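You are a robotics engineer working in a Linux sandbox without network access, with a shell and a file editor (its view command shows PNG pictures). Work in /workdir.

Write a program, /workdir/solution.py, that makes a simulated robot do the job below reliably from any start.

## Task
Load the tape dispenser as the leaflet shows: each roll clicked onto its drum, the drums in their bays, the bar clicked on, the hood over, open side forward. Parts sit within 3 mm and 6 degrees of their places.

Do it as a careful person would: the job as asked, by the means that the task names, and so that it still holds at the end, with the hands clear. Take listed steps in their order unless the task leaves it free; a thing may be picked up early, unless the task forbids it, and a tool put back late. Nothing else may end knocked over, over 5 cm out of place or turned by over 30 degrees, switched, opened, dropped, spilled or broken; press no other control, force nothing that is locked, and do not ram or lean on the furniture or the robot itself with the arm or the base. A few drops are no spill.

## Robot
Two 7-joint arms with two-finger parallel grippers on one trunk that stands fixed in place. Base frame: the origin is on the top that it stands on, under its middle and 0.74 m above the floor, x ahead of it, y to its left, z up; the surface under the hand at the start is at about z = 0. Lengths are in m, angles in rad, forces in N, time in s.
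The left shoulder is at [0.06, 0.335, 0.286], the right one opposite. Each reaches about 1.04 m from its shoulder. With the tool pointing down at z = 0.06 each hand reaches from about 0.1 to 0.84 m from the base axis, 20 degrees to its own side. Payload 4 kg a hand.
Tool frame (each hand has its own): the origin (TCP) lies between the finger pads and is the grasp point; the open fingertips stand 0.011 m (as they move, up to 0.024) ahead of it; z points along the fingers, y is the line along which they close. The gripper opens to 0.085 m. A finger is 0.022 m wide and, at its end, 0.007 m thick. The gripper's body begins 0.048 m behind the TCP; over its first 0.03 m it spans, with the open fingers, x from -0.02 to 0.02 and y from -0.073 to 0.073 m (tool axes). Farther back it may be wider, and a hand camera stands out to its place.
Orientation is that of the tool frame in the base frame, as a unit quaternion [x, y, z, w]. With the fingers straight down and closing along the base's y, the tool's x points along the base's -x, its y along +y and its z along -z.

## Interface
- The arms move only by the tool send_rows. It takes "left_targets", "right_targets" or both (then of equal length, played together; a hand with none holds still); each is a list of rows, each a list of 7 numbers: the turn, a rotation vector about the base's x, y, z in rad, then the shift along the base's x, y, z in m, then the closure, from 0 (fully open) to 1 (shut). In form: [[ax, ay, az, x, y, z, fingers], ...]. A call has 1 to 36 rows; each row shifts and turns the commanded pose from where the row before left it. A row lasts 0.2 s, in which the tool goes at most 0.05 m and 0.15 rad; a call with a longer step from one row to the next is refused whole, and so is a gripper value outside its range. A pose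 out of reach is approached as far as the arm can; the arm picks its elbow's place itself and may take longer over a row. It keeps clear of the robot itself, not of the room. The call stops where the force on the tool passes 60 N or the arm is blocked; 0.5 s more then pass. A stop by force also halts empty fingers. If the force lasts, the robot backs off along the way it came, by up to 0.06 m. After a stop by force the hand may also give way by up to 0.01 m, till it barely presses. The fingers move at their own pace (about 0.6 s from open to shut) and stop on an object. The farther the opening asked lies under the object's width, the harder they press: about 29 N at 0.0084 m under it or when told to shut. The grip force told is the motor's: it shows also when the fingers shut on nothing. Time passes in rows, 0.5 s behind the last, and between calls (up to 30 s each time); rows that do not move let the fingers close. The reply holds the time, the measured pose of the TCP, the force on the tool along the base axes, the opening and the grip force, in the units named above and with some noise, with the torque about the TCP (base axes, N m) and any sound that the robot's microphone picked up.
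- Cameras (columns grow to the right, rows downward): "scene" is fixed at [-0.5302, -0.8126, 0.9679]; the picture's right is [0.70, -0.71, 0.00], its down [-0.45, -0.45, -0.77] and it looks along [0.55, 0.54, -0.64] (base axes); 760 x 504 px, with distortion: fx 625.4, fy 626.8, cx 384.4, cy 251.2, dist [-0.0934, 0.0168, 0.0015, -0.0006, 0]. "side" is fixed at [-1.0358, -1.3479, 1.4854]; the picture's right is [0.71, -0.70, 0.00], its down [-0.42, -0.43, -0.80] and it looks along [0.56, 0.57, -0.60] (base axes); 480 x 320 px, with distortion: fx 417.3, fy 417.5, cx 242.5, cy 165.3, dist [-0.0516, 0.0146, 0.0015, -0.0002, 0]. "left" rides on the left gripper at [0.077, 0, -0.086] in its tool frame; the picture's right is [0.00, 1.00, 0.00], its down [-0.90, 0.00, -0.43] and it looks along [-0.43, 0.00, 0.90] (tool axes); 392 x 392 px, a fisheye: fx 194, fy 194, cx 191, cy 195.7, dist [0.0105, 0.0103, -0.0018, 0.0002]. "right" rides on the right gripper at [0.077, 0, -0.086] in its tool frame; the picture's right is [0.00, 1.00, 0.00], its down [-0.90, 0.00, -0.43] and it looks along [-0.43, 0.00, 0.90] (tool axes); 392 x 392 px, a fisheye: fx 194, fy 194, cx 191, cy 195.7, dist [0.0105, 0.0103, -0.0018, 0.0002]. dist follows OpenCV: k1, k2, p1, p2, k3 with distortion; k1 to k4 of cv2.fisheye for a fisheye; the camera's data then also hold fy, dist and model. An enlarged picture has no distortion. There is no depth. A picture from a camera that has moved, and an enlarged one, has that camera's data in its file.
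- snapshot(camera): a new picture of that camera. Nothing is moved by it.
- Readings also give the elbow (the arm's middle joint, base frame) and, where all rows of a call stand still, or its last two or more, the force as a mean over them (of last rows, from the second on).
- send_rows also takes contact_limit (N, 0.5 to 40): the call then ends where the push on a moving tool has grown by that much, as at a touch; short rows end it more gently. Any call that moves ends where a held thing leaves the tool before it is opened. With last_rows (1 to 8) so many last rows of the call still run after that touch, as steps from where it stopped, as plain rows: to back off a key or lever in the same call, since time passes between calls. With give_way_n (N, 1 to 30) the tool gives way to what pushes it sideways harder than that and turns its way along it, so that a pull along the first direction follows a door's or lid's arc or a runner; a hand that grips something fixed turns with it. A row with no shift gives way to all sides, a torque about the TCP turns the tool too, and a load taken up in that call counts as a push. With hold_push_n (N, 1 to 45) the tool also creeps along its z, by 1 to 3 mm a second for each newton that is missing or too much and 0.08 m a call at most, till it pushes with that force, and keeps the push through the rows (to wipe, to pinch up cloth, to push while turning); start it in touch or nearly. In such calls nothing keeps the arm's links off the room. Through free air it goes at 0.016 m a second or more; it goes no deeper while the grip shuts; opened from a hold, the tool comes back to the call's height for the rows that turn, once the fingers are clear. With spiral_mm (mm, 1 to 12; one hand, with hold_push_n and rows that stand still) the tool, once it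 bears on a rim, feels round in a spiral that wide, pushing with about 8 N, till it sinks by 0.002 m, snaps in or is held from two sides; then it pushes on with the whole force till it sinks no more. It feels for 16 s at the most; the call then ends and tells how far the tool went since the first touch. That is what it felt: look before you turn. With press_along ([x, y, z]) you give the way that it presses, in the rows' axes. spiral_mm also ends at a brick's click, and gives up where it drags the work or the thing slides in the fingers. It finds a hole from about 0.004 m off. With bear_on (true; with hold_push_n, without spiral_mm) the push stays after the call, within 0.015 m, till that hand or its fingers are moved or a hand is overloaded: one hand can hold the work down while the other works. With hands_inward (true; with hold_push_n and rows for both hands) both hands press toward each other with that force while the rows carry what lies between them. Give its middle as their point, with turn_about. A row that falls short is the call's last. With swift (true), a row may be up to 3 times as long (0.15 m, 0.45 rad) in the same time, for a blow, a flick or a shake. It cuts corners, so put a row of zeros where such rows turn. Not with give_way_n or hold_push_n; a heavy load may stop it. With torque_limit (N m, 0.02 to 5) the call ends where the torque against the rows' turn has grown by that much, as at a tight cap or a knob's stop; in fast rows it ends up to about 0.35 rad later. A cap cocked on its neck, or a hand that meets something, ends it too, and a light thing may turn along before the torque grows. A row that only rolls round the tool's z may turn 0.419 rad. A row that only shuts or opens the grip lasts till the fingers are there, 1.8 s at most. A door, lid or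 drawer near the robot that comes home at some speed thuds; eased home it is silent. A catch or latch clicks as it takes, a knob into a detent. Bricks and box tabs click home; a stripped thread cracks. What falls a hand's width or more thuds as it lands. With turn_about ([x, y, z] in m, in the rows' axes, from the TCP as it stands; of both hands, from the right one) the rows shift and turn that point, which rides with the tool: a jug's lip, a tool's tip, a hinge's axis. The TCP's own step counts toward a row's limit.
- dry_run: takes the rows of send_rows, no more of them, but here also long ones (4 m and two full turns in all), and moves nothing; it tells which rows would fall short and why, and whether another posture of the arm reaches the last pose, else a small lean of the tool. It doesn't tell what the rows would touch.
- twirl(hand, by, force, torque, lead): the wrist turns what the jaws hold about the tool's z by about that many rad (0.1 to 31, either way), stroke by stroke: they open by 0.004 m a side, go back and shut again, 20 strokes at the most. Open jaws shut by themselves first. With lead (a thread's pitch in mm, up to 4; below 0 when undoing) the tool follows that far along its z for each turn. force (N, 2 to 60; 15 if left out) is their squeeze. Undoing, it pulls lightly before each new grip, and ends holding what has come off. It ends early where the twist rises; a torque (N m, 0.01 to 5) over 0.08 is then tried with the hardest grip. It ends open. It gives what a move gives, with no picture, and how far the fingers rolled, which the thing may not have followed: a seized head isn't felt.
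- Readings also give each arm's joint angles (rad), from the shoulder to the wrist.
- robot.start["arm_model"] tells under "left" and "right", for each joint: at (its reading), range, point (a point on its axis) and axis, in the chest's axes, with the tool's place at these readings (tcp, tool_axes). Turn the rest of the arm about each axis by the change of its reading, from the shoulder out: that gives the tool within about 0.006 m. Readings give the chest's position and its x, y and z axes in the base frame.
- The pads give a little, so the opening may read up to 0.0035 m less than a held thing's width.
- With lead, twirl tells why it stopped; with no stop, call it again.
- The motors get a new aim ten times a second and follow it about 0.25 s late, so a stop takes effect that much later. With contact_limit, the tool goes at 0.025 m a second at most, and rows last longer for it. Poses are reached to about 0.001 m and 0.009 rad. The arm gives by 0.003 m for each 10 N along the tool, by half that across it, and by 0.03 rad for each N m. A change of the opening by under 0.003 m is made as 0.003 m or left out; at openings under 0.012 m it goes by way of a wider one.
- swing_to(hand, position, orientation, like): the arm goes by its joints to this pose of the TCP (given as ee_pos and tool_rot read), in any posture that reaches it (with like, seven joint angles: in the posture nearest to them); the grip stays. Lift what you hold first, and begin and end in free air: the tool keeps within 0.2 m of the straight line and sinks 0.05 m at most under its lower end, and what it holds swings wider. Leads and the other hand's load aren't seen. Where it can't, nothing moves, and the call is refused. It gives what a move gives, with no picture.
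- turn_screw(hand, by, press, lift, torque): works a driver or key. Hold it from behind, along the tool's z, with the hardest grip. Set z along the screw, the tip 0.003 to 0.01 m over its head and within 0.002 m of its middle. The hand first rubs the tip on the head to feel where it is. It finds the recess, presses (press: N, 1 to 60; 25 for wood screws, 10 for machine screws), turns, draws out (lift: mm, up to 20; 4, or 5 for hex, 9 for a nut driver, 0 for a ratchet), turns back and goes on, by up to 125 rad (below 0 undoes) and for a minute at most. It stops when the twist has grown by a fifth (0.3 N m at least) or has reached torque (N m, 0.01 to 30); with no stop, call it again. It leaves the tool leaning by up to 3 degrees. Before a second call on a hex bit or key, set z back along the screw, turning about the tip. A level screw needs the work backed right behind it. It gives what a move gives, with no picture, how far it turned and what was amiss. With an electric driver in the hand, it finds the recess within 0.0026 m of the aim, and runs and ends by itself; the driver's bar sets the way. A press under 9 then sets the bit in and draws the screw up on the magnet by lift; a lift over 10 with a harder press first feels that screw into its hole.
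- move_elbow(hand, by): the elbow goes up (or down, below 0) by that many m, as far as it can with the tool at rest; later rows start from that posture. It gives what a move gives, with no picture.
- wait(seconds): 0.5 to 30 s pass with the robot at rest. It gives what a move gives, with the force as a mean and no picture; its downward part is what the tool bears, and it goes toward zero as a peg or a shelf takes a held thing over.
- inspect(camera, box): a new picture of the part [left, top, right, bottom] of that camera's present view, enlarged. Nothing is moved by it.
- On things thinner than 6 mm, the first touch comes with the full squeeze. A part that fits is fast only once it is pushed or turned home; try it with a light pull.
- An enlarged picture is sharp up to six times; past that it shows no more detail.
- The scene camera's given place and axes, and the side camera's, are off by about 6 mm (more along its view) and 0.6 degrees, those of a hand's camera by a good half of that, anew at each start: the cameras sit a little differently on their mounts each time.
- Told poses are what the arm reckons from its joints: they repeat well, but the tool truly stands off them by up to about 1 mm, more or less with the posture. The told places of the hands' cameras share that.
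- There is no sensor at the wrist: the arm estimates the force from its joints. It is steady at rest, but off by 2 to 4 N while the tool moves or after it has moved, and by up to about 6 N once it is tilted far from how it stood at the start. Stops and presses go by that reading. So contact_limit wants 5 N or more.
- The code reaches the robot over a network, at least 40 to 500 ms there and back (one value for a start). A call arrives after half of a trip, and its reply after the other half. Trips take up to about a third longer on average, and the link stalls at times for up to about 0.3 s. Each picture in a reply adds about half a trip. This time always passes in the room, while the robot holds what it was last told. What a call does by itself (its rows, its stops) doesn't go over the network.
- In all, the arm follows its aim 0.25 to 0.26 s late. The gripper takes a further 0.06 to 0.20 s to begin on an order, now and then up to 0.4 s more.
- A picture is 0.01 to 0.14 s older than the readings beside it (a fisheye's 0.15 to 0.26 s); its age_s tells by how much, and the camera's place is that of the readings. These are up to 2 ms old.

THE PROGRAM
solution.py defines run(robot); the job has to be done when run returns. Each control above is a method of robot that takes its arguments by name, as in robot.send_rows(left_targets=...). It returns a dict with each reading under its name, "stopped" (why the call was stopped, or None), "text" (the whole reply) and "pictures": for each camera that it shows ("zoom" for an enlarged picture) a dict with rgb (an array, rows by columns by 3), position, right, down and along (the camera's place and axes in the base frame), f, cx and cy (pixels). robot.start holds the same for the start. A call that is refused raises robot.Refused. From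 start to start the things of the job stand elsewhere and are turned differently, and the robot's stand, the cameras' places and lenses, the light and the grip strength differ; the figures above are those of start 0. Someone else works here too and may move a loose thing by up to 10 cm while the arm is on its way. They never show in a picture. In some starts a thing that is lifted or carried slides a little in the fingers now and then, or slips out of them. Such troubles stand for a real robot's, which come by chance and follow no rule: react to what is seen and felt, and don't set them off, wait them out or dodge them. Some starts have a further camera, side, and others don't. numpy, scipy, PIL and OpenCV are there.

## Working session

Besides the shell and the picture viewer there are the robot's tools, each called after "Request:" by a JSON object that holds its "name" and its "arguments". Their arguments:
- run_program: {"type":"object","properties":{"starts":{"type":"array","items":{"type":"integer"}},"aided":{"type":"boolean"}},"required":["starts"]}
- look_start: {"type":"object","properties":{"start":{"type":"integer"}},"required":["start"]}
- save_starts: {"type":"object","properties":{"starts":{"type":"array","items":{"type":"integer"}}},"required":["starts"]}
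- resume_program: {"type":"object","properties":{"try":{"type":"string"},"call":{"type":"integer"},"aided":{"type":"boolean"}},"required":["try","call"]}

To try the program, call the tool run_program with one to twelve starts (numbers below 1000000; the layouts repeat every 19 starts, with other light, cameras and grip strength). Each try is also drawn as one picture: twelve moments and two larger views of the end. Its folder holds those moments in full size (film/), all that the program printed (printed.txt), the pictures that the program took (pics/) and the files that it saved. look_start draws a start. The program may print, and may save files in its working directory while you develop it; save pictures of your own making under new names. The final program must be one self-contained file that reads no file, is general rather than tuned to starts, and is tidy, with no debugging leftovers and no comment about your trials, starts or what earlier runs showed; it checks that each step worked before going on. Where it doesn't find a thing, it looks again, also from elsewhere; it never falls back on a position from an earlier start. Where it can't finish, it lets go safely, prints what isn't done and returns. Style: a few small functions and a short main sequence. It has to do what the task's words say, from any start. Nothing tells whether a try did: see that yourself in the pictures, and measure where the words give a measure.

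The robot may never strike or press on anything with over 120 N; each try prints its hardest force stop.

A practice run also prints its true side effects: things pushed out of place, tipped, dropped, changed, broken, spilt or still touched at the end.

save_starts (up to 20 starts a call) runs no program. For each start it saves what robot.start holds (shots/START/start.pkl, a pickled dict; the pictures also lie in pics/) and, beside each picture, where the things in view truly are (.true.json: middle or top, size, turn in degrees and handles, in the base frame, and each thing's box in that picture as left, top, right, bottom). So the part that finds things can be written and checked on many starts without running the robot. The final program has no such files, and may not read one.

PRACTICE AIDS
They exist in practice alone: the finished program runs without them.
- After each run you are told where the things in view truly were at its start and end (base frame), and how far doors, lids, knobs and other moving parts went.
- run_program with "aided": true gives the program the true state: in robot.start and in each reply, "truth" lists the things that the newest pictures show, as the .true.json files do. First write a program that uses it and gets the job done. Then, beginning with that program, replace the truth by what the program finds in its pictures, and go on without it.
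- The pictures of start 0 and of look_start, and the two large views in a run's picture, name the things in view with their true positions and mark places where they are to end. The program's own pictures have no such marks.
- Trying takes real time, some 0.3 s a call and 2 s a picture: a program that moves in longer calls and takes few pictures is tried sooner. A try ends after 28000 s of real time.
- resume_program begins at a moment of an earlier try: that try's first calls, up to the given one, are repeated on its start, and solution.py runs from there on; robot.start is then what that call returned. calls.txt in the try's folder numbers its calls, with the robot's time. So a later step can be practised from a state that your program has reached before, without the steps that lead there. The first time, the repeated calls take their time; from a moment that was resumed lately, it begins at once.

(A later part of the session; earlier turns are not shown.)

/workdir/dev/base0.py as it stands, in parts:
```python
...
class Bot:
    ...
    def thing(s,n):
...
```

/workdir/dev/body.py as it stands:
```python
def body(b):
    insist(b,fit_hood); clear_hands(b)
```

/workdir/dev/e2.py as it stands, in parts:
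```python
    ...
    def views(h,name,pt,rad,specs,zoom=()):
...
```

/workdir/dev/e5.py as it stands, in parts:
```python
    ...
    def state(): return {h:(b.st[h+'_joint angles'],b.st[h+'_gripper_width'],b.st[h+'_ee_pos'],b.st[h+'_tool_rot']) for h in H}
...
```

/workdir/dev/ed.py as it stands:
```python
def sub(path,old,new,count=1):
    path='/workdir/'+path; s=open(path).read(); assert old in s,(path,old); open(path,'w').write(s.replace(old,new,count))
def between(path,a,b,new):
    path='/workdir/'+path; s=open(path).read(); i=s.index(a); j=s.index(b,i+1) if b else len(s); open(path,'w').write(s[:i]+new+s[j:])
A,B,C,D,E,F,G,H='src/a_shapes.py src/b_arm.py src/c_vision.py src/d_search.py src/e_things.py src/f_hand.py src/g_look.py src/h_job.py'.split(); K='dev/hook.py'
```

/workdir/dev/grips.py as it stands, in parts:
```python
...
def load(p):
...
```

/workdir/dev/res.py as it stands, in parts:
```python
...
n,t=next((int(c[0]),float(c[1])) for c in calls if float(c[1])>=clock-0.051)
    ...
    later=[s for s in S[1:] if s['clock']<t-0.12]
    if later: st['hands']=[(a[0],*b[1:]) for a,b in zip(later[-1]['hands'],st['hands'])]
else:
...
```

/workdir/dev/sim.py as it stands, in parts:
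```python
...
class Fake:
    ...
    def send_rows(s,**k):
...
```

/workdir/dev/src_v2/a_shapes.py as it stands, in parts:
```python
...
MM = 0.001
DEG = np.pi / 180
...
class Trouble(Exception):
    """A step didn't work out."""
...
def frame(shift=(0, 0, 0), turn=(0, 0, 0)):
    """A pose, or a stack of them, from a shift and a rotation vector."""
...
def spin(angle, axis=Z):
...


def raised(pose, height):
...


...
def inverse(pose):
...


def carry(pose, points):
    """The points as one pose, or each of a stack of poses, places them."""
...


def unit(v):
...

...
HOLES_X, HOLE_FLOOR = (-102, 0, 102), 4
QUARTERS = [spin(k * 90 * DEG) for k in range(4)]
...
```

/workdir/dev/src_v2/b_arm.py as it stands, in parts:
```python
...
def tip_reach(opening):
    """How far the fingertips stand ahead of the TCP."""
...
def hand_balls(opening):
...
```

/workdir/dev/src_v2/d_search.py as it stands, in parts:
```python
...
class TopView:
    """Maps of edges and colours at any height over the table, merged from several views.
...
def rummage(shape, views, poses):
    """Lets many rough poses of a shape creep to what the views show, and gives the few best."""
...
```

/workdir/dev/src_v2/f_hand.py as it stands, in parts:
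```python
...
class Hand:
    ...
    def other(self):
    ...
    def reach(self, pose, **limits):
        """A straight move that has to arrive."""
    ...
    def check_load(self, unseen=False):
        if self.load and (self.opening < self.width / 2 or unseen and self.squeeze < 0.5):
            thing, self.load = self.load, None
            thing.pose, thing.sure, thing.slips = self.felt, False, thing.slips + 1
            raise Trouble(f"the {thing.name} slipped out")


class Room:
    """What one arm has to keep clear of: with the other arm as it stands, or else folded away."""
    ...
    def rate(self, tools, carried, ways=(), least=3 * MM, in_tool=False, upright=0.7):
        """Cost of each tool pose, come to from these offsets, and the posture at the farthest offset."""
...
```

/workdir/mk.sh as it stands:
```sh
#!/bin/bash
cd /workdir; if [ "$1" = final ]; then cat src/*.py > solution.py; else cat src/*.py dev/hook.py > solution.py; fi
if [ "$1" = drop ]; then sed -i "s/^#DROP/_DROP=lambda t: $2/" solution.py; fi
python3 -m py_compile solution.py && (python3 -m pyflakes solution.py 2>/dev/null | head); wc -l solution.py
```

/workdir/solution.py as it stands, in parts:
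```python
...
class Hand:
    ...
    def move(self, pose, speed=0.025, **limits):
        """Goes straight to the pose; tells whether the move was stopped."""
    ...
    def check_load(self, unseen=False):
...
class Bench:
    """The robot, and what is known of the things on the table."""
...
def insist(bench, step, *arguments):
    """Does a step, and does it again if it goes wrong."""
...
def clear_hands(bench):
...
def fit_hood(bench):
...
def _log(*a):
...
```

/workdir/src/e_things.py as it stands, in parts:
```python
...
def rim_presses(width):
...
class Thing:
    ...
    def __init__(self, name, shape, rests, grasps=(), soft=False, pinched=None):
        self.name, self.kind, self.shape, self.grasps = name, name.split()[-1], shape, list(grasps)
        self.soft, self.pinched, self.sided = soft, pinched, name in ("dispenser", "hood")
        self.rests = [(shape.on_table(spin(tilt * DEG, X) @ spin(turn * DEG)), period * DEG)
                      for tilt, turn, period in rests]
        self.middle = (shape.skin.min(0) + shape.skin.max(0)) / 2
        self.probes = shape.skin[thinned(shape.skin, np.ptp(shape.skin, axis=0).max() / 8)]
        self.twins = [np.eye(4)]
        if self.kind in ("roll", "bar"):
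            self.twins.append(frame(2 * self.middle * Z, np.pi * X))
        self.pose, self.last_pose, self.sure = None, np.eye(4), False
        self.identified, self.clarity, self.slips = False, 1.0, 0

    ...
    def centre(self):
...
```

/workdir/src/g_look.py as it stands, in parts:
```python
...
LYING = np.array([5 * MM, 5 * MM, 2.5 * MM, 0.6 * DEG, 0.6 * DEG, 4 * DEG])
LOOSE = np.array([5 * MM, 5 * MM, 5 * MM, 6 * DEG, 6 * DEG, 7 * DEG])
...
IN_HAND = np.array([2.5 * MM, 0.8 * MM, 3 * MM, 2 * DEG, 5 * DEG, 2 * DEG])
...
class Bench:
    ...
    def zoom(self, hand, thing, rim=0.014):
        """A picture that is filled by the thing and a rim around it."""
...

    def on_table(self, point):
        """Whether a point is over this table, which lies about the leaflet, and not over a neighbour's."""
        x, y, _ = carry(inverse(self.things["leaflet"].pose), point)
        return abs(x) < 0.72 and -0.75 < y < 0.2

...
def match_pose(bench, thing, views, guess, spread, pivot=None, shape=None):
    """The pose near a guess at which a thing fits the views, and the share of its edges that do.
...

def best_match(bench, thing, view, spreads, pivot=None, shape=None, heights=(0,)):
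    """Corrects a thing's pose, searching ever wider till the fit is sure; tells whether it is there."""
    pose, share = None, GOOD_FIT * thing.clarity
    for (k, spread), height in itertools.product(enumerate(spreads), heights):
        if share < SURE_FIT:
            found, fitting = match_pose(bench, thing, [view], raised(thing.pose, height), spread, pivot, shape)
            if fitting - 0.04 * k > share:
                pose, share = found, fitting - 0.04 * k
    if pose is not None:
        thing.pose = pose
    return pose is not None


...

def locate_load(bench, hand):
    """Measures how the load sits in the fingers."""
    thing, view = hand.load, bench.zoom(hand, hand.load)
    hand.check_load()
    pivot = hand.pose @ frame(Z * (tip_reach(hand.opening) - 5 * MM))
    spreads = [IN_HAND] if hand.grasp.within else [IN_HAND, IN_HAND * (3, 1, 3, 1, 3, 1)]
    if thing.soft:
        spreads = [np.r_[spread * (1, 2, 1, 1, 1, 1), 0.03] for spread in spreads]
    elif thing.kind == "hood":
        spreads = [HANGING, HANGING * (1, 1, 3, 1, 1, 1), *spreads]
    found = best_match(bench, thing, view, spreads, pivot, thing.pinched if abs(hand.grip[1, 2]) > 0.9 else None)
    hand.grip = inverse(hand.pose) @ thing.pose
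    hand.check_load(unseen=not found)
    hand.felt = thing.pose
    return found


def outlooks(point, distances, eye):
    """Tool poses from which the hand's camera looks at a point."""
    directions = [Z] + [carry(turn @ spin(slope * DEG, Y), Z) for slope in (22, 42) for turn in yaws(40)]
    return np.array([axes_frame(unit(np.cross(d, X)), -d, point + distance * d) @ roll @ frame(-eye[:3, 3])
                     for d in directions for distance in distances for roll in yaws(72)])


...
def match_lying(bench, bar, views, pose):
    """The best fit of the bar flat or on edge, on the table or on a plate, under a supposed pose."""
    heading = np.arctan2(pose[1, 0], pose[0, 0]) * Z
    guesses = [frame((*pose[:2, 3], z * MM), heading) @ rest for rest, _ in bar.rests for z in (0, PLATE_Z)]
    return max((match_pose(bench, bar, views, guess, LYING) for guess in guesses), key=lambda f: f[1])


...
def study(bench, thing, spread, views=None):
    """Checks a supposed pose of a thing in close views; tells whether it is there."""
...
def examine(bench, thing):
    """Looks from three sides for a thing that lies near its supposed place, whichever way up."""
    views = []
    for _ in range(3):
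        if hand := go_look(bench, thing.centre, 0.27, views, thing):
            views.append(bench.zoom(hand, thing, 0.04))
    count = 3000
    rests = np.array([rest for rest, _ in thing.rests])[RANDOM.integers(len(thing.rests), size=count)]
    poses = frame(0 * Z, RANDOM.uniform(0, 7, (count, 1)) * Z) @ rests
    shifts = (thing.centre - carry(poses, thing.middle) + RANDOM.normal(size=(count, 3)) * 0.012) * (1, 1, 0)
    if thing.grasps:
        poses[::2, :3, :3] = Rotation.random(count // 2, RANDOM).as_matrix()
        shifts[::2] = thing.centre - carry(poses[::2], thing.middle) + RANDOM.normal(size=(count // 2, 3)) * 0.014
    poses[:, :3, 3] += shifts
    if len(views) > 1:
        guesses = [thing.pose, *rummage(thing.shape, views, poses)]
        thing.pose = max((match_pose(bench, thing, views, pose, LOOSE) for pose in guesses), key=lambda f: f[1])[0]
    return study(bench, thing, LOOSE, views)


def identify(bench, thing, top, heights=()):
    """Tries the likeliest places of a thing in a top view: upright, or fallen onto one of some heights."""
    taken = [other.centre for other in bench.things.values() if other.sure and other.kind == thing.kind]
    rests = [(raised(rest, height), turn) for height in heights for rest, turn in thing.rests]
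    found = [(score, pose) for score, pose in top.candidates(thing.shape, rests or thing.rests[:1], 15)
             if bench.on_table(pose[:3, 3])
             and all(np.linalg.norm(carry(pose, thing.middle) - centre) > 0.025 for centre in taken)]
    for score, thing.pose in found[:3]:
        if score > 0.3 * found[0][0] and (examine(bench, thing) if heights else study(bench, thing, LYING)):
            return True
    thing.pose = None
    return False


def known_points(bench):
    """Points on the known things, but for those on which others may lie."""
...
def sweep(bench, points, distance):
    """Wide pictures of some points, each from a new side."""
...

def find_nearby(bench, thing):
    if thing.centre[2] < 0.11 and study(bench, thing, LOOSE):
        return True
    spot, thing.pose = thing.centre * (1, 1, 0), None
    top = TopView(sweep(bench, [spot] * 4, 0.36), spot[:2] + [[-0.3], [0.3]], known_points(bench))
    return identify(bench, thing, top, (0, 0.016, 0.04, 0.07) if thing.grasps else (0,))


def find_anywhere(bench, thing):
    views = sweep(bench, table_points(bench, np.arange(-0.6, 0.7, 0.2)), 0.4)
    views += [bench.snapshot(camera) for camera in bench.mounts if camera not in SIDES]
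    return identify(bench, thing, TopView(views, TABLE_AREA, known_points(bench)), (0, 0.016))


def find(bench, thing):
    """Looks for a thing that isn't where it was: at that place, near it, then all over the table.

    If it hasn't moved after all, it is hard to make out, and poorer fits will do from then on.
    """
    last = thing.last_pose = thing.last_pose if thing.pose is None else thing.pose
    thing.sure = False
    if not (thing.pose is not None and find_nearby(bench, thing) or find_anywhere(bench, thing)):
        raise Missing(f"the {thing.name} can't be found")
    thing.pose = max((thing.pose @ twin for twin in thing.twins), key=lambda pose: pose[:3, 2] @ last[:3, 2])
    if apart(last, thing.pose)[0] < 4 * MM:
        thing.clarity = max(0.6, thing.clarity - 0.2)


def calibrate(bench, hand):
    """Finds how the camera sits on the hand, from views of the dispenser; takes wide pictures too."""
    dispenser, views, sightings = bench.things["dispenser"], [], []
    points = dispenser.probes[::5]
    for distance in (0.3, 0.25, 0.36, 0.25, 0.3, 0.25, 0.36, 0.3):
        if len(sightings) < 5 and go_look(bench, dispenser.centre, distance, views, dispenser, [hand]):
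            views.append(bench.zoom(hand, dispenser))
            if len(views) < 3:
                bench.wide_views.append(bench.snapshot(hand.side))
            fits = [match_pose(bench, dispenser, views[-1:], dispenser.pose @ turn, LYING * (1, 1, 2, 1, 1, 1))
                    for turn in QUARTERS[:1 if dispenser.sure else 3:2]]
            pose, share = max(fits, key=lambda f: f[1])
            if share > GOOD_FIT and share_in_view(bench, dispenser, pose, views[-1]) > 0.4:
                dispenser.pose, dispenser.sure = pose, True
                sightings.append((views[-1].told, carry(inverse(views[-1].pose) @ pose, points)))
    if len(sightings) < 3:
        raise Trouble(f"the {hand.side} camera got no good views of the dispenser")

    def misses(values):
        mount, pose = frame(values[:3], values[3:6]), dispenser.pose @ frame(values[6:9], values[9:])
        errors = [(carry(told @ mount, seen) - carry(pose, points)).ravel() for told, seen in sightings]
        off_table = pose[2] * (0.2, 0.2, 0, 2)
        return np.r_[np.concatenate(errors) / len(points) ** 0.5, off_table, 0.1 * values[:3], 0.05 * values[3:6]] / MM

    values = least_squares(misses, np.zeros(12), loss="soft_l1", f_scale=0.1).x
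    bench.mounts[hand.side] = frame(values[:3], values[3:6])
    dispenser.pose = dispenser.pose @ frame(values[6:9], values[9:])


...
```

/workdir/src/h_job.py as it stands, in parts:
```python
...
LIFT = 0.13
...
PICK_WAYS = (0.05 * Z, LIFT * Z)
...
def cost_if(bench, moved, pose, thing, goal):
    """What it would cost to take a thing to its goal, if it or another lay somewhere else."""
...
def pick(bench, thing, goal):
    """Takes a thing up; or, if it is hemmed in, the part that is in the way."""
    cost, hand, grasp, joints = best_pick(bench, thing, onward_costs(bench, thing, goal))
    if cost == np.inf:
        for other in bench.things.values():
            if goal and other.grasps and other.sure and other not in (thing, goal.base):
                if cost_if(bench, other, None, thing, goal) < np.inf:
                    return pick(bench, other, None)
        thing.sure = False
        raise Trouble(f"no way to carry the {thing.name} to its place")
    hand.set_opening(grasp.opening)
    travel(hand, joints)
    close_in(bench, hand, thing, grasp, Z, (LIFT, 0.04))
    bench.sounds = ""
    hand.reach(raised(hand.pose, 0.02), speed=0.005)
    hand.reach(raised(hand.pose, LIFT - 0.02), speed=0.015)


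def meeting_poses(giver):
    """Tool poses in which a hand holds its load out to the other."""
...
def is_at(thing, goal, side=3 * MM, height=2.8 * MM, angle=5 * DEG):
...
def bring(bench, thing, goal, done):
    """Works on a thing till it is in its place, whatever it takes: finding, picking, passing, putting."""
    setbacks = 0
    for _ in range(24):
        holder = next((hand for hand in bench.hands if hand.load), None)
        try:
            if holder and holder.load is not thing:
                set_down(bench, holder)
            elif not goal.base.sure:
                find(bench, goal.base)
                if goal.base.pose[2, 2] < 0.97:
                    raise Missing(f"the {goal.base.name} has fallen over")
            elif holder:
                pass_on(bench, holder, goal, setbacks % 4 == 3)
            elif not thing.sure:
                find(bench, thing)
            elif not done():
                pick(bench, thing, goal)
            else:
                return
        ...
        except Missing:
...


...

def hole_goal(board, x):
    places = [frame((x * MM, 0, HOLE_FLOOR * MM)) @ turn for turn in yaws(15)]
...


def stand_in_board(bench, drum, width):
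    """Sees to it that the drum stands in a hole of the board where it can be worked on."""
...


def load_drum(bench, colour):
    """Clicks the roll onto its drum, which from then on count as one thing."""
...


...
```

View /workdir/runs/060_start111/film.png

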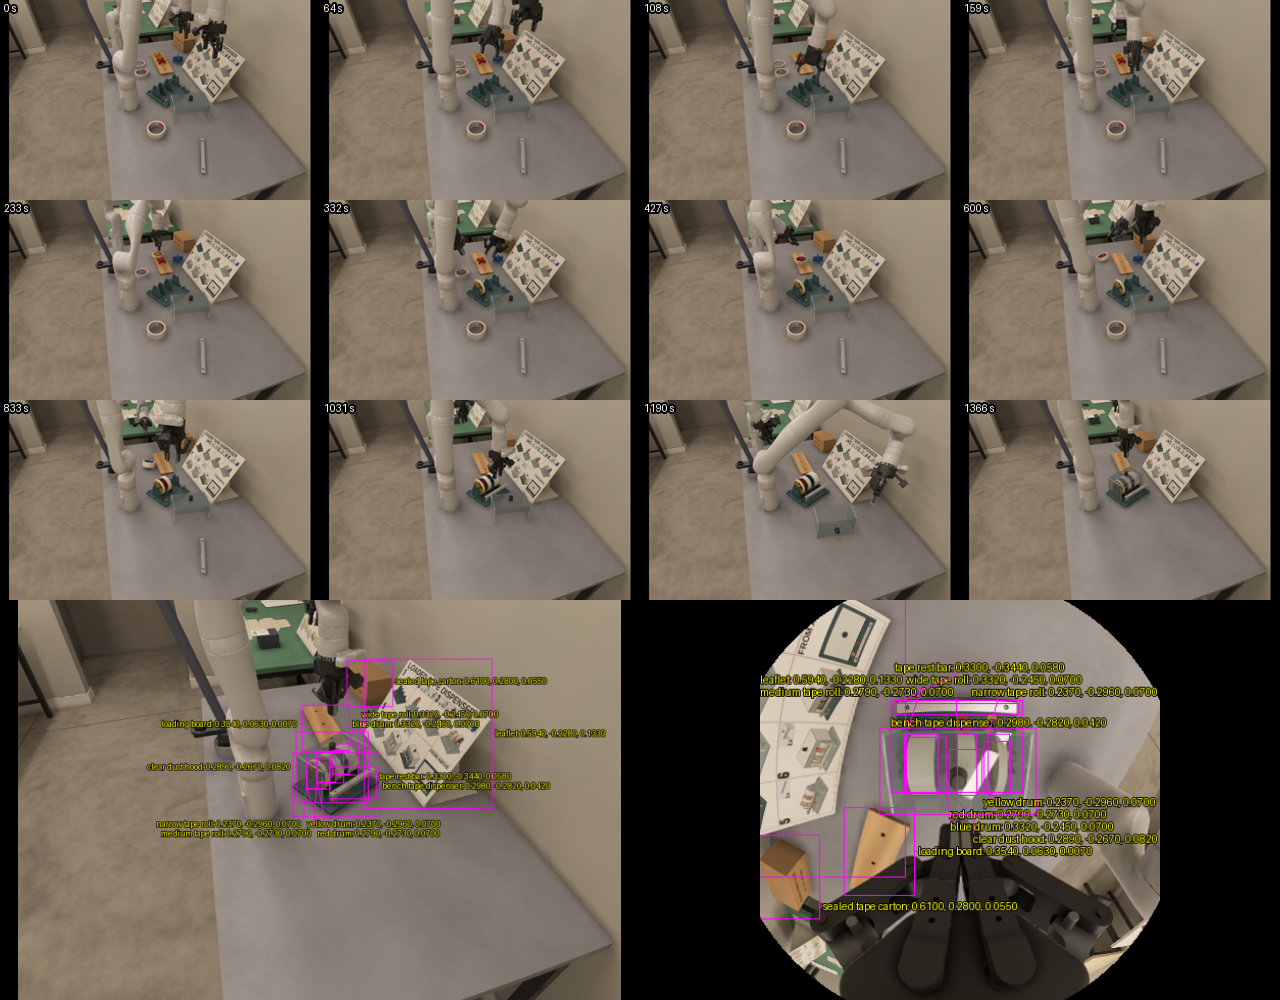

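```bash
cd /workdir && cat > /tmp/e.py <<'E'
exec(open('/workdir/dev/ed.py').read())
sub(G,'return abs(x) < 0.72 and -0.75 < y < 0.2','return abs(x) < 0.66 and -0.7 < y < 0.15')
sub(G,'if bench.on_table(pose[:3, 3])','if bench.on_table(carry(pose, thing.middle))')
sub(G,'''def outlooks(point''','''def locate_swung(bench, hand):
    """Measures how far a toppled hood has swung upright about its knob in being lifted."""
    hood, view = hand.load, bench.zoom(hand, hand.load, 0.05)
    pivot, axis = finger_pivot(hand), carry(spin(0), unit(np.cross(hand.load.pose[:3, 2], Z))) @ hand.pose[:3, :3]
    guesses = [pivot @ spin(angle * DEG, axis) @ inverse(pivot) @ hood.pose for angle in range(0, 91, 10)]
    hood.pose = max((match_pose(bench, hood, [view], pose, IN_HAND, pivot) for pose in guesses), key=share_of)[0]
    hand.grip = inverse(hand.pose) @ hood.pose


def outlooks(point'''.replace('carry(spin(0), unit(np.cross(hand.load.pose[:3, 2], Z))) @','unit(np.cross(hood.pose[:3, 2], Z)) @'))
sub(G,'''def locate_load(bench, hand):''','''def finger_pivot(hand):
    """The tool's axes at the place about which a load turns in the fingers."""
    return hand.pose @ frame(Z * (tip_reach(hand.opening) - 5 * MM))


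def locate_load(bench, hand):''')
sub(G,'''    pivot = hand.pose @ frame(Z * (tip_reach(hand.opening) - 5 * MM))
    spreads = [IN''','''    spreads = [IN''')
sub(G,'''    found = best_match(bench, thing, view, spreads, pivot, thing.pinched if abs(hand.grip[1, 2]) > 0.9 else None)
''','''    shape = thing.pinched if abs(hand.grip[1, 2]) > 0.9 else None
    found = best_match(bench, thing, view, spreads, finger_pivot(hand), shape)
''')
sub(G,'''def best_match(''','''def best_of(bench, thing, views, guesses, spread, pivot=None):
    """The best of the matches near several guesses."""
    return max((match_pose(bench, thing, views, guess, spread, pivot) for guess in guesses), key=lambda f: f[1])


def best_match(''')
sub(G,'max((match_pose(bench, hood, [view], pose, IN_HAND, pivot) for pose in guesses), key=share_of)[0]','best_of(bench, hood, [view], guesses, IN_HAND, pivot)[0]')
sub(G,'max((match_pose(bench, bar, views, guess, LYING) for guess in guesses), key=lambda f: f[1])','best_of(bench, bar, views, guesses, LYING)')
sub(G,'''        guesses = [thing.pose, *rummage(thing.shape, views, poses)]
        thing.pose = max((match_pose(bench, thing, views, pose, LOOSE) for pose in guesses), key=lambda f: f[1])[0]
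''','''        thing.pose = best_of(bench, thing, views, [thing.pose, *rummage(thing.shape, views, poses)], LOOSE)[0]
''')
sub(G,'''            fits = [match_pose(bench, dispenser, views[-1:], dispenser.pose @ turn, LYING * (1, 1, 2, 1, 1, 1))
                    for turn in QUARTERS[:1 if dispenser.sure else 3:2]]
            pose, share = max(fits, key=lambda f: f[1])
''','''            guesses = [dispenser.pose @ turn for turn in QUARTERS[:1 if dispenser.sure else 3:2]]
            pose, share = best_of(bench, dispenser, views[-1:], guesses, LYING * (1, 1, 2, 1, 1, 1))
''')
sub(H,'''    hand.reach(raised(hand.pose, LIFT - 0.02), speed=0.015)
''','''    hand.reach(raised(hand.pose, LIFT - 0.02), speed=0.015)
    if thing.kind == "hood" and thing.pose[2, 2] < 0.9:
        locate_swung(bench, hand)
''')
# a lost thing: where it was last felt, and where it was missed
sub(F,'''            thing.pose, thing.sure, thing.slips = self.felt, False, thing.slips + 1
''','''            thing.pose, thing.missed_at, thing.sure, thing.slips = self.felt, thing.pose, False, thing.slips + 1
''')
sub(E,'self.pose, self.last_pose, self.sure = None, np.eye(4), False','self.pose, self.last_pose, self.missed_at, self.sure = None, np.eye(4), None, False')
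between(G,'def find_nearby(bench, thing):','def find_anywhere','''def find_nearby(bench, thing, pose):
    thing.pose = pose
    if thing.centre[2] < 0.11 and study(bench, thing, LOOSE):
        return True
    spot, thing.pose = thing.centre * (1, 1, 0), None
    top = TopView(sweep(bench, [spot] * 4, 0.36), spot[:2] + [[-0.3], [0.3]], known_points(bench))
    return identify(bench, thing, top, (0, 0.016, 0.04, 0.07) if thing.grasps else (0,))


''')
sub(G,'''    last = thing.last_pose = thing.last_pose if thing.pose is None else thing.pose
    thing.sure = False
    if not (thing.pose is not None and find_nearby(bench, thing) or find_anywhere(bench, thing)):
''','''    last = thing.last_pose = thing.last_pose if thing.pose is None else thing.pose
    leads = [pose for pose in (thing.pose, thing.missed_at) if pose is not None]
    thing.sure, thing.missed_at = False, None
    if not (any(find_nearby(bench, thing, pose) for pose in leads) or find_anywhere(bench, thing)):
''')
sub('dev/res.py',"    if later: st['hands']","    for n,(p,s) in (later[-1]['things'] if later else {}).items():\n        if st['things'][n][0] is None and p is not None and not 'drum' in n: st['things'][n]=(p,False)\n    if later: st['hands']")
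E
python3 /tmp/e.py; sed -n '/^def locate_swung/,/^def outlooks/p;/^def find_nearby/,/^def calibrate/p' src/g_look.py; python3 dev/res.py 059_start118 1919.5 dev/body.py
```

```text
def locate_swung(bench, hand):
    """Measures how far a toppled hood has swung upright about its knob in being lifted."""
    hood, view = hand.load, bench.zoom(hand, hand.load, 0.05)
    pivot, axis = finger_pivot(hand), unit(np.cross(hood.pose[:3, 2], Z)) @ hand.pose[:3, :3]
    guesses = [pivot @ spin(angle * DEG, axis) @ inverse(pivot) @ hood.pose for angle in range(0, 91, 10)]
    hood.pose = best_of(bench, hood, [view], guesses, IN_HAND, pivot)[0]
    hand.grip = inverse(hand.pose) @ hood.pose


def outlooks(point, distances, eye):
def find_nearby(bench, thing, pose):
    thing.pose = pose
    if thing.centre[2] < 0.11 and study(bench, thing, LOOSE):
        return True
    spot, thing.pose = thing.centre * (1, 1, 0), None
    top = TopView(sweep(bench, [spot] * 4, 0.36), spot[:2] + [[-0.3], [0.3]], known_points(bench))
    return identify(bench, thing, top, (0, 0.016, 0.04, 0.07) if thing.grasps else (0,))


def find_anywhere(bench, thing):
    views = sweep(bench, table_points(bench, np.arange(-0.6, 0.7, 0.2)), 0.4)
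    views += [bench.snapshot(camera) for camera in bench.mounts if camera not in SIDES]
    return identify(bench, thing, TopView(views, TABLE_AREA, known_points(bench)), (0, 0.016))


def find(bench, thing):
    """Looks for a thing that isn't where it was: at that place, near it, then all over the table.

    If it hasn't moved after all, it is hard to make out, and poorer fits will do from then on.
    """
    last = thing.last_pose = thing.last_pose if thing.pose is None else thing.pose
    leads = [pose for pose in (thing.pose, thing.missed_at) if pose is not None]
    thing.sure, thing.missed_at = False, None
    if not (any(find_nearby(bench, thing, pose) for pose in leads) or find_anywhere(bench, thing)):
        raise Missing(f"the {thing.name} can't be found")
    thing.pose = max((thing.pose @ twin for twin in thing.twins), key=lambda pose: pose[:3, 2] @ last[:3, 2])
    if apart(last, thing.pose)[0] < 4 * MM:
        thing.clarity = max(0.6, thing.clarity - 0.2)


def calibrate(bench, hand):
059_start118 call loaded blue drum at 1919.5
```

```bash
cd /workdir && sed -i "s/for n,(p,s) in (later\[-1\]\['things'\] if later else {}).items():/for m,(p,s) in (later[-1]['things'] if later else {}).items():/; s/if st\['things'\]\[n\]\[0\] is None and p is not None and not 'drum' in n: st\['things'\]\[n\]=(p,False)/if st['things'][m][0] is None and p is not None and not 'drum' in m: st['things'][m]=(p,False)/" dev/res.py && cat > /tmp/e.py <<'E'
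exec(open('/workdir/dev/ed.py').read())
sub(H,'''            elif not thing.sure:
                find(bench, thing)
''','''            elif lost := [t for t in bench.parts() if not t.sure] or not thing.sure and [thing]:
                find(bench, lost[0])
''')
sub(G,'''    def on_table(self, point):''','''    def parts(self):
        """The loose parts whose places are known or supposed."""
        return [thing for thing in self.things.values() if thing.grasps and thing.pose is not None]

    def on_table(self, point):''')
sub(H,'''        for other in bench.things.values():
            if goal and other.grasps and other.sure and other not in (thing, goal.base):
                if cost_if(bench, other, None, thing, goal) < np.inf:
                    return pick(bench, other, None)
''','''        for other in bench.parts():
            if goal and other not in (thing, goal.base) and cost_if(bench, other, None, thing, goal) < np.inf:
                return pick(bench, other, None)
''')
between(H,'def stand_in_board(','def load_drum','''def stand_in_board(bench, drum, roll, presses):
    """Sees to it that the drum stands in a hole of the board where the roll can be pressed on."""
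    board, choices = bench.things["board"], []
    for thing in (board, drum, roll):
        if not thing.sure:
            find(bench, thing)
    for x in HOLES_X:
        goal = hole_goal(board, x)
        hole, there = board.pose @ goal.poses[0], is_at(drum, goal, *IN_HOLE)
        if there or all(np.linalg.norm((t.centre - hole[:3, 3])[:2]) > 0.075 for t in bench.parts() if t is not drum):
            tools = hole @ np.array([grasp.tool for grasp in presses])
            cost = min(Room(hand, [drum, roll], False).rate(tools, hand_balls(presses[0].opening), PICK_WAYS)[0].min()
                       for hand in bench.hands)
            choices.append((min(cost, 50) - 4 * there, x))
    if not choices:
        raise Trouble("no hole of the board is free")
    goal = hole_goal(board, min(choices)[1])
    bring(bench, drum, goal, lambda: is_at(drum, goal, *IN_HOLE))


''')
sub(H,'stand_in_board(bench, drum, width)','stand_in_board(bench, drum, roll, rim_presses(width))')
sub(H,'''def hole_goal(board, x):''','''IN_HOLE = (5 * MM, 6 * MM, 6 * DEG)


def hole_goal(board, x):''')
sub(H,'''            elif lost := [t for t in bench.parts() if not t.sure] or not thing.sure and [thing]:
''','''            elif lost := [part for part in (thing, *bench.parts()) if not part.sure]:
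''')
E
python3 /tmp/e.py;  python3 dev/res.py 059_start118 1919.5 dev/body.py
```

```text
059_start118 call 922 at 1919.5
```

Request:
{"name": "resume_program", "arguments": {"try": "059_start118", "call": 922, "aided": true}}

```text
start 118: the program ran to its end; ended at 2057 s after 63 calls; force stops 0; side effects: none; picture: runs/061_start118/film.png
truly, at the start (base frame, m): bench tape dispenser middle [0.218, 0.027, 0.042], turned -173.0 degrees; yellow drum middle [0.417, 0.477, 0.023], turned -103.0 degrees; red drum middle [0.407, 0.097, 0.025], turned 72.0 degrees; blue drum middle [0.372, 0.278, 0.035], turned -103.0 degrees; clear dust hood middle [0.515, -0.193, 0.068], turned -6.0 degrees; narrow tape roll middle [0.21, 0.484, 0.006], turned 10.0 degrees; medium tape roll middle [0.188, 0.287, 0.012], turned -94.0 degrees; wide tape roll middle [0.156, -0.173, 0.018], turned -42.0 degrees; tape rest bar middle [0.297, -0.372, 0.006], turned -142.0 degrees; leaflet middle [0.6, 0.102, 0.133], turned -94.0 degrees; loading board middle [0.394, 0.378, 0.007], turned -103.0 degrees
truly, at the end (base frame, m): bench tape dispenser middle [0.218, 0.027, 0.042], turned -173.0 degrees; yellow drum middle [0.279, 0.018, 0.07], turned -83.0 degrees; red drum middle [0.232, 0.012, 0.07], turned 97.0 degrees; blue drum middle [0.274, -0.166, 0.031], turned -1.0 degrees; clear dust hood middle [0.219, 0.011, 0.082], turned -173.0 degrees; narrow tape roll middle [0.279, 0.018, 0.07], turned -83.0 degrees; medium tape roll middle [0.232, 0.012, 0.07], turned -83.0 degrees; wide tape roll middle [0.274, -0.166, 0.031], turned -110.0 degrees; tape rest bar middle [0.238, -0.545, 0.006], turned 167.0 degrees; loading board middle [0.398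, 0.376, 0.007], turned -105.0 degrees
troubles 0
```

```bash
cd /workdir; grep -v -E 'travel|\* [lr]|open_side_votes $' runs/061_start118/log.txt | cut -c1-170 | awk '!/fit#/ || (NR%3==0)' | head -50
```

```text
 1926.5 find hood
 1926.5 study hood [ 0.52 -0.25  0.09]
 1931.7 judge 
 1931.7  -> open_side_votes 0.00
 1931.7  -> open_side_votes -0.05
 1931.7  -> judge 0.11 0.09
 1931.7  -> study False
 1954.2   cands [(0.238, 0.47, -0.21), (0.121, 0.37, -0.41), (0.116, 0.24, -0.01), (0.109, 0.28, -0.12)] 3.5s
 1954.2 examine hood [ 0.47 -0.21  0.07]
 1979.7   fit#3 hood r3 share 0.74 d [-0.62 -0.74 -0.59] 1.6deg err [-0.24 -0.83 -1.07] tilt 0.4/0 yaw -146.7/-147.0 0.3s
 1979.7   fit#6 hood r3 share 0.74 d [ 0.39 -0.21 -1.16] 1.6deg err [-0.24 -0.83 -1.07] tilt 0.4/0 yaw 33.3/-147.0 0.2s
 1979.7   fit#9 hood r3 share 0.74 d [ 0.21 -0.8  -0.52] 1.9deg err [-0.25 -0.83 -1.07] tilt 0.4/0 yaw 33.3/-147.0 0.2s
 1979.7 study hood [ 0.47 -0.21  0.07]
 1979.7 judge 
 1979.7  -> open_side_votes -0.72
 1979.7  -> open_side_votes -0.23
 1979.7  -> open_side_votes -0.79
 1979.7  -> judge 0.75 0.06
 1979.7  -> study True
 1979.7   offsets hood 330.2 -14.7 26.1
 1979.7 pick hood
 1988.3   width right 0.0/33.8 -> 36.0/0.0
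 1997.8   hold off [-0.07 -0.05  0.56] [ 0.28  0.48 -0.02  1.82  0.02  0.86  0.27]
 1999.0   width right 36.0/0.0 -> 19.5/41.3
 2003.1 put hood right
 2013.0 locate_load 19.5 41.5
 2013.0   fit#16 hood r1 share 0.76 d [ 0.92 -0.72 -0.67] 0.9deg err [-0.33 -1.22 -0.86] tilt 0.9/1 yaw -173.1/-173.0 0.1s
 2013.0   fit#19 dispenser r1 share 0.51 d [ 0.   -1.59 -0.51] 0.5deg err [-0.43 -1.53 -0.31] tilt 0.1/0 yaw -172.4/-173.0 0.1s
 2017.3 sink off [ 0.24 -0.15 42.23] [-0.04  0.06  0.33]
 2021.7  -> sink True off [-0.16  0.55 -1.87] [-0.05  0.06 -0.25] F [0.1, -0.6, -3.5]
 2021.7 locate_load 19.5 42.0
 2021.7   fit#22 dispenser r1 share 0.45 d [-0.22 -0.05  0.7 ] 0.3deg err [-0.66 -1.56  0.57] tilt 0.4/0 yaw -172.4/-173.0 0.1s
 2025.7 sink off [-0.65  0.26 62.59] [-0.28  0.28  0.33]
 2031.6  -> sink True off [-0.55 -0.14  0.19] [-0.05  0.18  0.33] F [0.6, -0.3, -3.4]
 2031.6 locate_load 19.5 41.6
 2031.6   fit#25 dispenser r1 share 0.39 d [0.1  0.1  0.15] 0.2deg err [-0.58 -1.4   0.37] tilt 0.3/0 yaw -172.4/-173.0 0.1s
 2035.8 sink off [-0.1   0.45 19.3 ] [ 0.   -0.09 -0.06]
 2038.4    ! send_rows stopped in row 9 (right hand): the force on the tool changed by as much as was asked; the   
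 2038.4  -> sink True off [ 0.2  -0.15  4.5 ] [ 0.   -0.09 -0.17] F [1.1, -0.2, -2.8]
 2039.5   width right 19.5/42.1 -> 31.5/0.0
 2043.0   offsets hood 0.5 -1.3 0.5
 2043.0 feels_seated 
 2046.3   width right 31.5/0.1 -> 0.0/33.7
 2049.0   fit#27 hood r1 share 0.80 d [-0.2  -0.    0.37] 0.2deg err [-0.35 -1.54 -1.12] tilt 0.5/0 yaw -172.5/-173.0 0.1s
 2050.8 sink off [-0.07 -0.07 51.19] [-0.06 -0.12  0.29]
 2055.7    ! send_rows stopped in row 20 (right hand): the force on the tool changed by as much as was asked; the  
 2055.7  -> sink True off [-0.57 -0.67  6.19] [-0.09  0.34 -0.17] F [0.3, -0.6, 0.2]
 2057.2  -> feels_seated True top -0.4
 2057.2 END cpu 27.812431671 rss 235
```

```bash
cd /workdir && cat > dev/hoodrun.py <<'E'

_pick0=pick
def pick(bench,thing,goal):
    up=thing.pose[2,2]>0.9
    if not up: _S['toppled']=1
    _pick0(bench,thing,goal)
    if thing.kind=='hood' and up and not _S.get('toppled') and _S.get('nd',0)<2:
        _S['nd']=_S.get('nd',0)+1; h=next(h for h in bench.hands if h.load); felt=h.felt
        a=_R.choice([-1,1])*_R.uniform(12,25)*DEG; p=frame(h.pose[:3,3])
        h.move(p@spin(a,thing.pose[:3,0])@inverse(p)@h.pose)
        _log('DROP hood',a/DEG); h.felt=felt
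        bench.state.update(bench.robot.send_rows(**{h.side+'_targets':[[0]*6+[.5]]*3+[[0]*6+[1]]*4})); h.check_load()
def _run(robot):
    b=Bench(robot); insist(b,get_bearings); insist(b,survey); fit_hood(b); clear_hands(b)
E
./mk.sh >/dev/null; sed -i 's/^#DROP/_DROP=lambda t: 0/' solution.py; cat dev/hoodrun.py >> solution.py; python3 -m py_compile solution.py
```

```text
(no output)
```

Request:
{"name": "run_program", "arguments": {"starts": [120,121,122,123,124,125,126,127], "aided": true}}

```text
start 120: the program ran to its end; ended at 429 s after 187 calls; force stops 0; side effects: none; picture: runs/062_start120/film.png
truly, at the start (base frame, m): bench tape dispenser middle [0.268, -0.247, 0.042], turned 3.0 degrees; yellow drum middle [0.305, 0.142, 0.023], turned -90.0 degrees; red drum middle [0.501, 0.05, 0.025], turned 175.0 degrees; blue drum middle [0.305, -0.062, 0.035], turned -90.0 degrees; clear dust hood middle [0.299, -0.52, 0.068], turned -88.0 degrees; narrow tape roll middle [0.071, 0.208, 0.006], turned 2.0 degrees; medium tape roll middle [-0.003, -0.153, 0.012], turned -111.0 degrees; wide tape roll middle [0.105, -0.45, 0.018], turned -68.0 degrees; tape rest bar middle [0.111, -0.627, 0.006], turned -116.0 degrees; leaflet middle [0.528, -0.241, 0.133], turned -85.0 degrees; loading board middle [0.305, 0.04, 0.007], turned -90.0 degrees
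truly, at the end (base frame, m): bench tape dispenser middle [0.268, -0.247, 0.042], turned 3.0 degrees; yellow drum middle [0.305, 0.142, 0.023], turned -90.0 degrees; red drum middle [0.501, 0.05, 0.025], turned 175.0 degrees; blue drum middle [0.305, -0.062, 0.035], turned -90.0 degrees; clear dust hood middle [0.267, -0.231, 0.082], turned 3.0 degrees; narrow tape roll middle [0.071, 0.208, 0.006], turned 2.0 degrees; medium tape roll middle [-0.003, -0.153, 0.012], turned -111.0 degrees; wide tape roll middle [0.105, -0.45, 0.018], turned -68.0 degrees; tape rest bar middle [0.111, -0.627, 0.006], turned -116.0 degrees; leaflet middle [0.528, -0.241, 0.133], turned -85.0 degrees; loading board middle [0.305, 0.04, 0.007], turned -90.0 degrees
troubles 2

start 121: the program ran to its end; ended at 905 s after 187 calls; force stops 0; side effects: feed hood is still touched; picture: runs/062_start121/film.png
truly, at the start (base frame, m): bench tape dispenser middle [0.503, 0.004, 0.042], turned 176.0 degrees; yellow drum middle [0.895, -0.035, 0.023], turned 172.0 degrees; red drum middle [0.783, -0.283, 0.025], turned -163.0 degrees; blue drum middle [0.612, 0.19, 0.031], turned -158.0 degrees; clear dust hood middle [0.181, 0.148, 0.068], turned 117.0 degrees; narrow tape roll middle [0.924, 0.185, 0.006], turned 50.0 degrees; medium tape roll middle [0.736, 0.251, 0.012], turned 100.0 degrees; wide tape roll middle [0.011, 0.123, 0.018], turned -154.0 degrees; tape rest bar middle [0.319, 0.084, 0.006], turned -104.0 degrees; leaflet middle [0.459, -0.248, 0.133], turned -173.0 degrees
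truly, at the end (base frame, m): bench tape dispenser middle [0.503, 0.004, 0.042], turned 176.0 degrees; yellow drum middle [0.895, -0.035, 0.023], turned 172.0 degrees; red drum middle [0.783, -0.283, 0.025], turned -163.0 degrees; blue drum middle [0.612, 0.19, 0.031], turned -158.0 degrees; clear dust hood middle [-0.01, 0.098, 0.078], turned -155.0 degrees; narrow tape roll middle [0.924, 0.185, 0.006], turned 50.0 degrees; medium tape roll middle [0.736, 0.251, 0.012], turned 100.0 degrees; wide tape roll middle [-0.118, 0.132, 0.018], turned -104.0 degrees; tape rest bar middle [0.319, 0.084, 0.006], turned -104.0 degrees; leaflet middle [0.459, -0.248, 0.133], turned -173.0 degrees
EXC Trouble("the hood wouldn't go into its place")
troubles 23

start 122: the program ran to its end; ended at 1287 s after 502 calls; force stops 0; side effects: none; picture: runs/062_start122/film.png
truly, at the start (base frame, m): bench tape dispenser middle [0.321, -0.28, 0.042], turned 176.0 degrees; yellow drum middle [0.396, 0.127, 0.023], turned -90.0 degrees; red drum middle [0.397, 0.025, 0.029], turned -90.0 degrees; blue drum middle [0.397, -0.077, 0.035], turned -90.0 degrees; clear dust hood middle [0.369, -0.561, 0.068], turned -5.0 degrees; narrow tape roll middle [0.121, 0.1, 0.006], turned -51.0 degrees; medium tape roll middle [0.238, -0.073, 0.012], turned 120.0 degrees; wide tape roll middle [0.157, -0.468, 0.018], turned 29.0 degrees; tape rest bar middle [0.172, -0.734, 0.006], turned -130.0 degrees; loading board middle [0.397, 0.025, 0.007], turned -90.0 degrees; leaflet middle [0.598, -0.307, 0.133], turned -89.0 degrees; sealed tape carton middle [0.61, 0.23, 0.055], turned -84.0 degrees
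truly, at the end (base frame, m): bench tape dispenser middle [0.321, -0.28, 0.042], turned 176.0 degrees; yellow drum middle [0.396, 0.127, 0.023], turned -90.0 degrees; red drum middle [0.397, 0.025, 0.029], turned -90.0 degrees; blue drum middle [0.397, -0.077, 0.035], turned -90.0 degrees; clear dust hood middle [0.369, -0.561, 0.068], turned -5.0 degrees; narrow tape roll middle [0.121, 0.1, 0.006], turned -51.0 degrees; medium tape roll middle [0.238, -0.073, 0.012], turned 120.0 degrees; wide tape roll middle [0.157, -0.468, 0.018], turned 29.0 degrees; tape rest bar middle [0.172, -0.734, 0.006], turned -130.0 degrees; sealed tape carton middle [0.61, 0.23, 0.055], turned -84.0 degrees; leaflet middle [0.598, -0.307, 0.133], turned -89.0 degrees
EXC Missing("the board can't be found")
troubles 3

start 123: the program ran to its end; ended at 1062 s after 463 calls; force stops 0; side effects: none; picture: runs/062_start123/film.png
truly, at the start (base frame, m): bench tape dispenser middle [0.355, 0.132, 0.042], turned 179.0 degrees; yellow drum middle [0.355, 0.492, 0.023], turned -90.0 degrees; red drum middle [0.523, 0.401, 0.025], turned -57.0 degrees; blue drum middle [0.246, 0.343, 0.031], turned -116.0 degrees; clear dust hood middle [0.351, -0.086, 0.068], turned -91.0 degrees; narrow tape roll middle [0.128, 0.521, 0.006], turned -116.0 degrees; medium tape roll middle [0.094, 0.168, 0.012], turned 132.0 degrees; wide tape roll middle [0.126, -0.036, 0.018], turned 99.0 degrees; tape rest bar middle [0.253, -0.294, 0.006], turned -48.0 degrees; loading board middle [0.355, 0.39, 0.007], turned -90.0 degrees; leaflet middle [0.598, 0.071, 0.133], turned -90.0 degrees; sealed tape carton middle [0.61, 0.63, 0.055], turned -84.0 degrees
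truly, at the end (base frame, m): bench tape dispenser middle [0.355, 0.132, 0.042], turned 179.0 degrees; yellow drum middle [0.355, 0.492, 0.023], turned -90.0 degrees; red drum middle [0.523, 0.401, 0.025], turned -57.0 degrees; blue drum middle [0.246, 0.343, 0.031], turned -116.0 degrees; clear dust hood middle [0.506, -0.108, 0.055], turned -84.0 degrees; narrow tape roll middle [0.128, 0.521, 0.006], turned -116.0 degrees; medium tape roll middle [0.094, 0.168, 0.012], turned 132.0 degrees; wide tape roll middle [0.126, -0.036, 0.018], turned 99.0 degrees; tape rest bar middle [0.253, -0.294, 0.006], turned -48.0 degrees; loading board middle [0.355, 0.39, 0.007], turned -90.0 degrees
EXC Trouble("the hood wouldn't go into its place")
troubles 12

start 124: the program ran to its end; ended at 594 s after 232 calls; force stops 0; side effects: none; picture: runs/062_start124/film.png
truly, at the start (base frame, m): bench tape dispenser middle [0.245, 0.057, 0.042], turned -53.0 degrees; yellow drum middle [0.42, 0.48, 0.023], turned -89.0 degrees; red drum middle [0.421, 0.378, 0.029], turned -89.0 degrees; blue drum middle [0.422, 0.277, 0.035], turned -89.0 degrees; clear dust hood middle [0.36, -0.2, 0.068], turned 147.0 degrees; narrow tape roll middle [0.108, 0.448, 0.006], turned 174.0 degrees; medium tape roll middle [0.168, 0.317, 0.012], turned -86.0 degrees; wide tape roll middle [0.085, -0.195, 0.018], turned -143.0 degrees; tape rest bar middle [0.328, -0.372, 0.006], turned 26.0 degrees; loading board middle [0.421, 0.378, 0.007], turned -89.0 degrees; leaflet middle [0.588, 0.115, 0.133], turned -90.0 degrees; sealed tape carton middle [0.61, 0.63, 0.055], turned -84.0 degrees
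truly, at the end (base frame, m): bench tape dispenser middle [0.245, 0.057, 0.042], turned -53.0 degrees; yellow drum middle [0.42, 0.48, 0.023], turned -89.0 degrees; red drum middle [0.421, 0.378, 0.029], turned -89.0 degrees; blue drum middle [0.422, 0.277, 0.035], turned -89.0 degrees; clear dust hood middle [0.258, 0.066, 0.082], turned -52.0 degrees; narrow tape roll middle [0.108, 0.448, 0.006], turned 174.0 degrees; medium tape roll middle [0.168, 0.317, 0.012], turned -86.0 degrees; wide tape roll middle [0.085, -0.195, 0.018], turned -143.0 degrees; tape rest bar middle [0.328, -0.373, 0.006], turned 26.0 degrees; leaflet middle [0.588, 0.115, 0.133], turned -90.0 degrees; loading board middle [0.421, 0.378, 0.007], turned -89.0 degrees
troubles 1

start 125: the program ran to its end; ended at 570 s after 224 calls; force stops 0; side effects: none; picture: runs/062_start125/film.png
truly, at the start (base frame, m): bench tape dispenser middle [0.291, 0.298, 0.042], turned -88.0 degrees; yellow drum middle [0.361, 0.729, 0.023], turned -82.0 degrees; red drum middle [0.376, 0.628, 0.029], turned -82.0 degrees; blue drum middle [0.39, 0.527, 0.035], turned -82.0 degrees; clear dust hood middle [0.435, -0.03, 0.068], turned -13.0 degrees; narrow tape roll middle [0.105, 0.714, 0.006], turned -133.0 degrees; medium tape roll middle [0.158, 0.557, 0.012], turned 46.0 degrees; wide tape roll middle [0.213, 0.069, 0.018], turned 66.0 degrees; tape rest bar middle [0.172, -0.101, 0.006], turned 4.0 degrees; loading board middle [0.376, 0.628, 0.007], turned -82.0 degrees
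truly, at the end (base frame, m): bench tape dispenser middle [0.291, 0.298, 0.042], turned -88.0 degrees; yellow drum middle [0.361, 0.729, 0.023], turned -82.0 degrees; red drum middle [0.376, 0.628, 0.029], turned -82.0 degrees; blue drum middle [0.39, 0.527, 0.035], turned -82.0 degrees; clear dust hood middle [0.448, 0.058, 0.055], turned -12.0 degrees; narrow tape roll middle [0.105, 0.714, 0.006], turned -133.0 degrees; medium tape roll middle [0.158, 0.557, 0.012], turned 46.0 degrees; wide tape roll middle [0.213, 0.069, 0.018], turned 66.0 degrees; tape rest bar middle [0.172, -0.101, 0.006], turned 4.0 degrees; leaflet middle [0.589, 0.333, 0.133], turned -97.0 degrees
EXC Trouble("the hood wouldn't go into its place")
troubles 12

start 126: the program ran to its end; ended at 397 s after 146 calls; force stops 0; side effects: none; picture: runs/062_start126/film.png
truly, at the start (base frame, m): bench tape dispenser middle [0.219, 0.088, 0.042], turned 173.0 degrees; yellow drum middle [0.364, 0.53, 0.023], turned -92.0 degrees; red drum middle [0.195, 0.55, 0.025], turned -99.0 degrees; blue drum middle [0.356, 0.326, 0.035], turned -92.0 degrees; clear dust hood middle [0.355, -0.144, 0.068], turned -86.0 degrees; narrow tape roll middle [0.213, 0.336, 0.006], turned -139.0 degrees; medium tape roll middle [0.022, 0.19, 0.012], turned -89.0 degrees; wide tape roll middle [0.224, -0.086, 0.018], turned -13.0 degrees; tape rest bar middle [0.211, -0.259, 0.006], turned 66.0 degrees; sealed tape carton middle [0.61, 0.63, 0.055], turned -84.0 degrees; loading board middle [0.36, 0.428, 0.007], turned -92.0 degrees; leaflet middle [0.577, 0.182, 0.133], turned -95.0 degrees
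truly, at the end (base frame, m): bench tape dispenser middle [0.219, 0.088, 0.042], turned 173.0 degrees; yellow drum middle [0.364, 0.53, 0.023], turned -92.0 degrees; red drum middle [0.195, 0.55, 0.025], turned -99.0 degrees; blue drum middle [0.356, 0.326, 0.035], turned -92.0 degrees; clear dust hood middle [0.494, -0.126, 0.055], turned -105.0 degrees; narrow tape roll middle [0.213, 0.336, 0.006], turned -139.0 degrees; medium tape roll middle [0.022, 0.19, 0.012], turned -89.0 degrees; wide tape roll middle [0.224, -0.086, 0.018], turned -13.0 degrees; tape rest bar middle [0.211, -0.259, 0.006], turned 66.0 degrees; leaflet middle [0.577, 0.182, 0.133], turned -95.0 degrees; loading board middle [0.36, 0.428, 0.007], turned -92.0 degrees
EXC Trouble("the hood wouldn't go into its place")
troubles 12

start 127: the program ran to its end; ended at 540 s after 232 calls; force stops 0; side effects: none; picture: runs/062_start127/film.png
truly, at the start (base frame, m): bench tape dispenser middle [0.225, 0.008, 0.042], turned 8.0 degrees; yellow drum middle [0.37, 0.411, 0.023], turned -93.0 degrees; red drum middle [0.406, 0.057, 0.025], turned 16.0 degrees; blue drum middle [0.358, 0.207, 0.035], turned -93.0 degrees; clear dust hood middle [0.448, -0.298, 0.068], turned -86.0 degrees; narrow tape roll middle [0.199, 0.349, 0.006], turned 144.0 degrees; medium tape roll middle [0.12, 0.185, 0.012], turned -64.0 degrees; wide tape roll middle [0.321, -0.264, 0.018], turned -95.0 degrees; tape rest bar middle [0.211, -0.413, 0.006], turned 121.0 degrees; leaflet middle [0.603, 0.036, 0.133], turned -87.0 degrees; loading board middle [0.364, 0.309, 0.007], turned -93.0 degrees
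truly, at the end (base frame, m): bench tape dispenser middle [0.225, 0.008, 0.042], turned 8.0 degrees; yellow drum middle [0.37, 0.411, 0.023], turned -93.0 degrees; red drum middle [0.406, 0.057, 0.025], turned 16.0 degrees; blue drum middle [0.358, 0.207, 0.035], turned -93.0 degrees; clear dust hood middle [0.244, -0.275, 0.055], turned -60.0 degrees; narrow tape roll middle [0.199, 0.349, 0.006], turned 144.0 degrees; medium tape roll middle [0.12, 0.185, 0.012], turned -64.0 degrees; wide tape roll middle [0.316, -0.263, 0.018], turned -98.0 degrees; tape rest bar middle [0.211, -0.413, 0.006], turned 121.0 degrees; sealed tape carton middle [0.61, 0.53, 0.055], turned -84.0 degrees; loading board middle [0.364, 0.309, 0.007], turned -93.0 degrees
EXC Missing("the hood can't be found")
troubles 2
```

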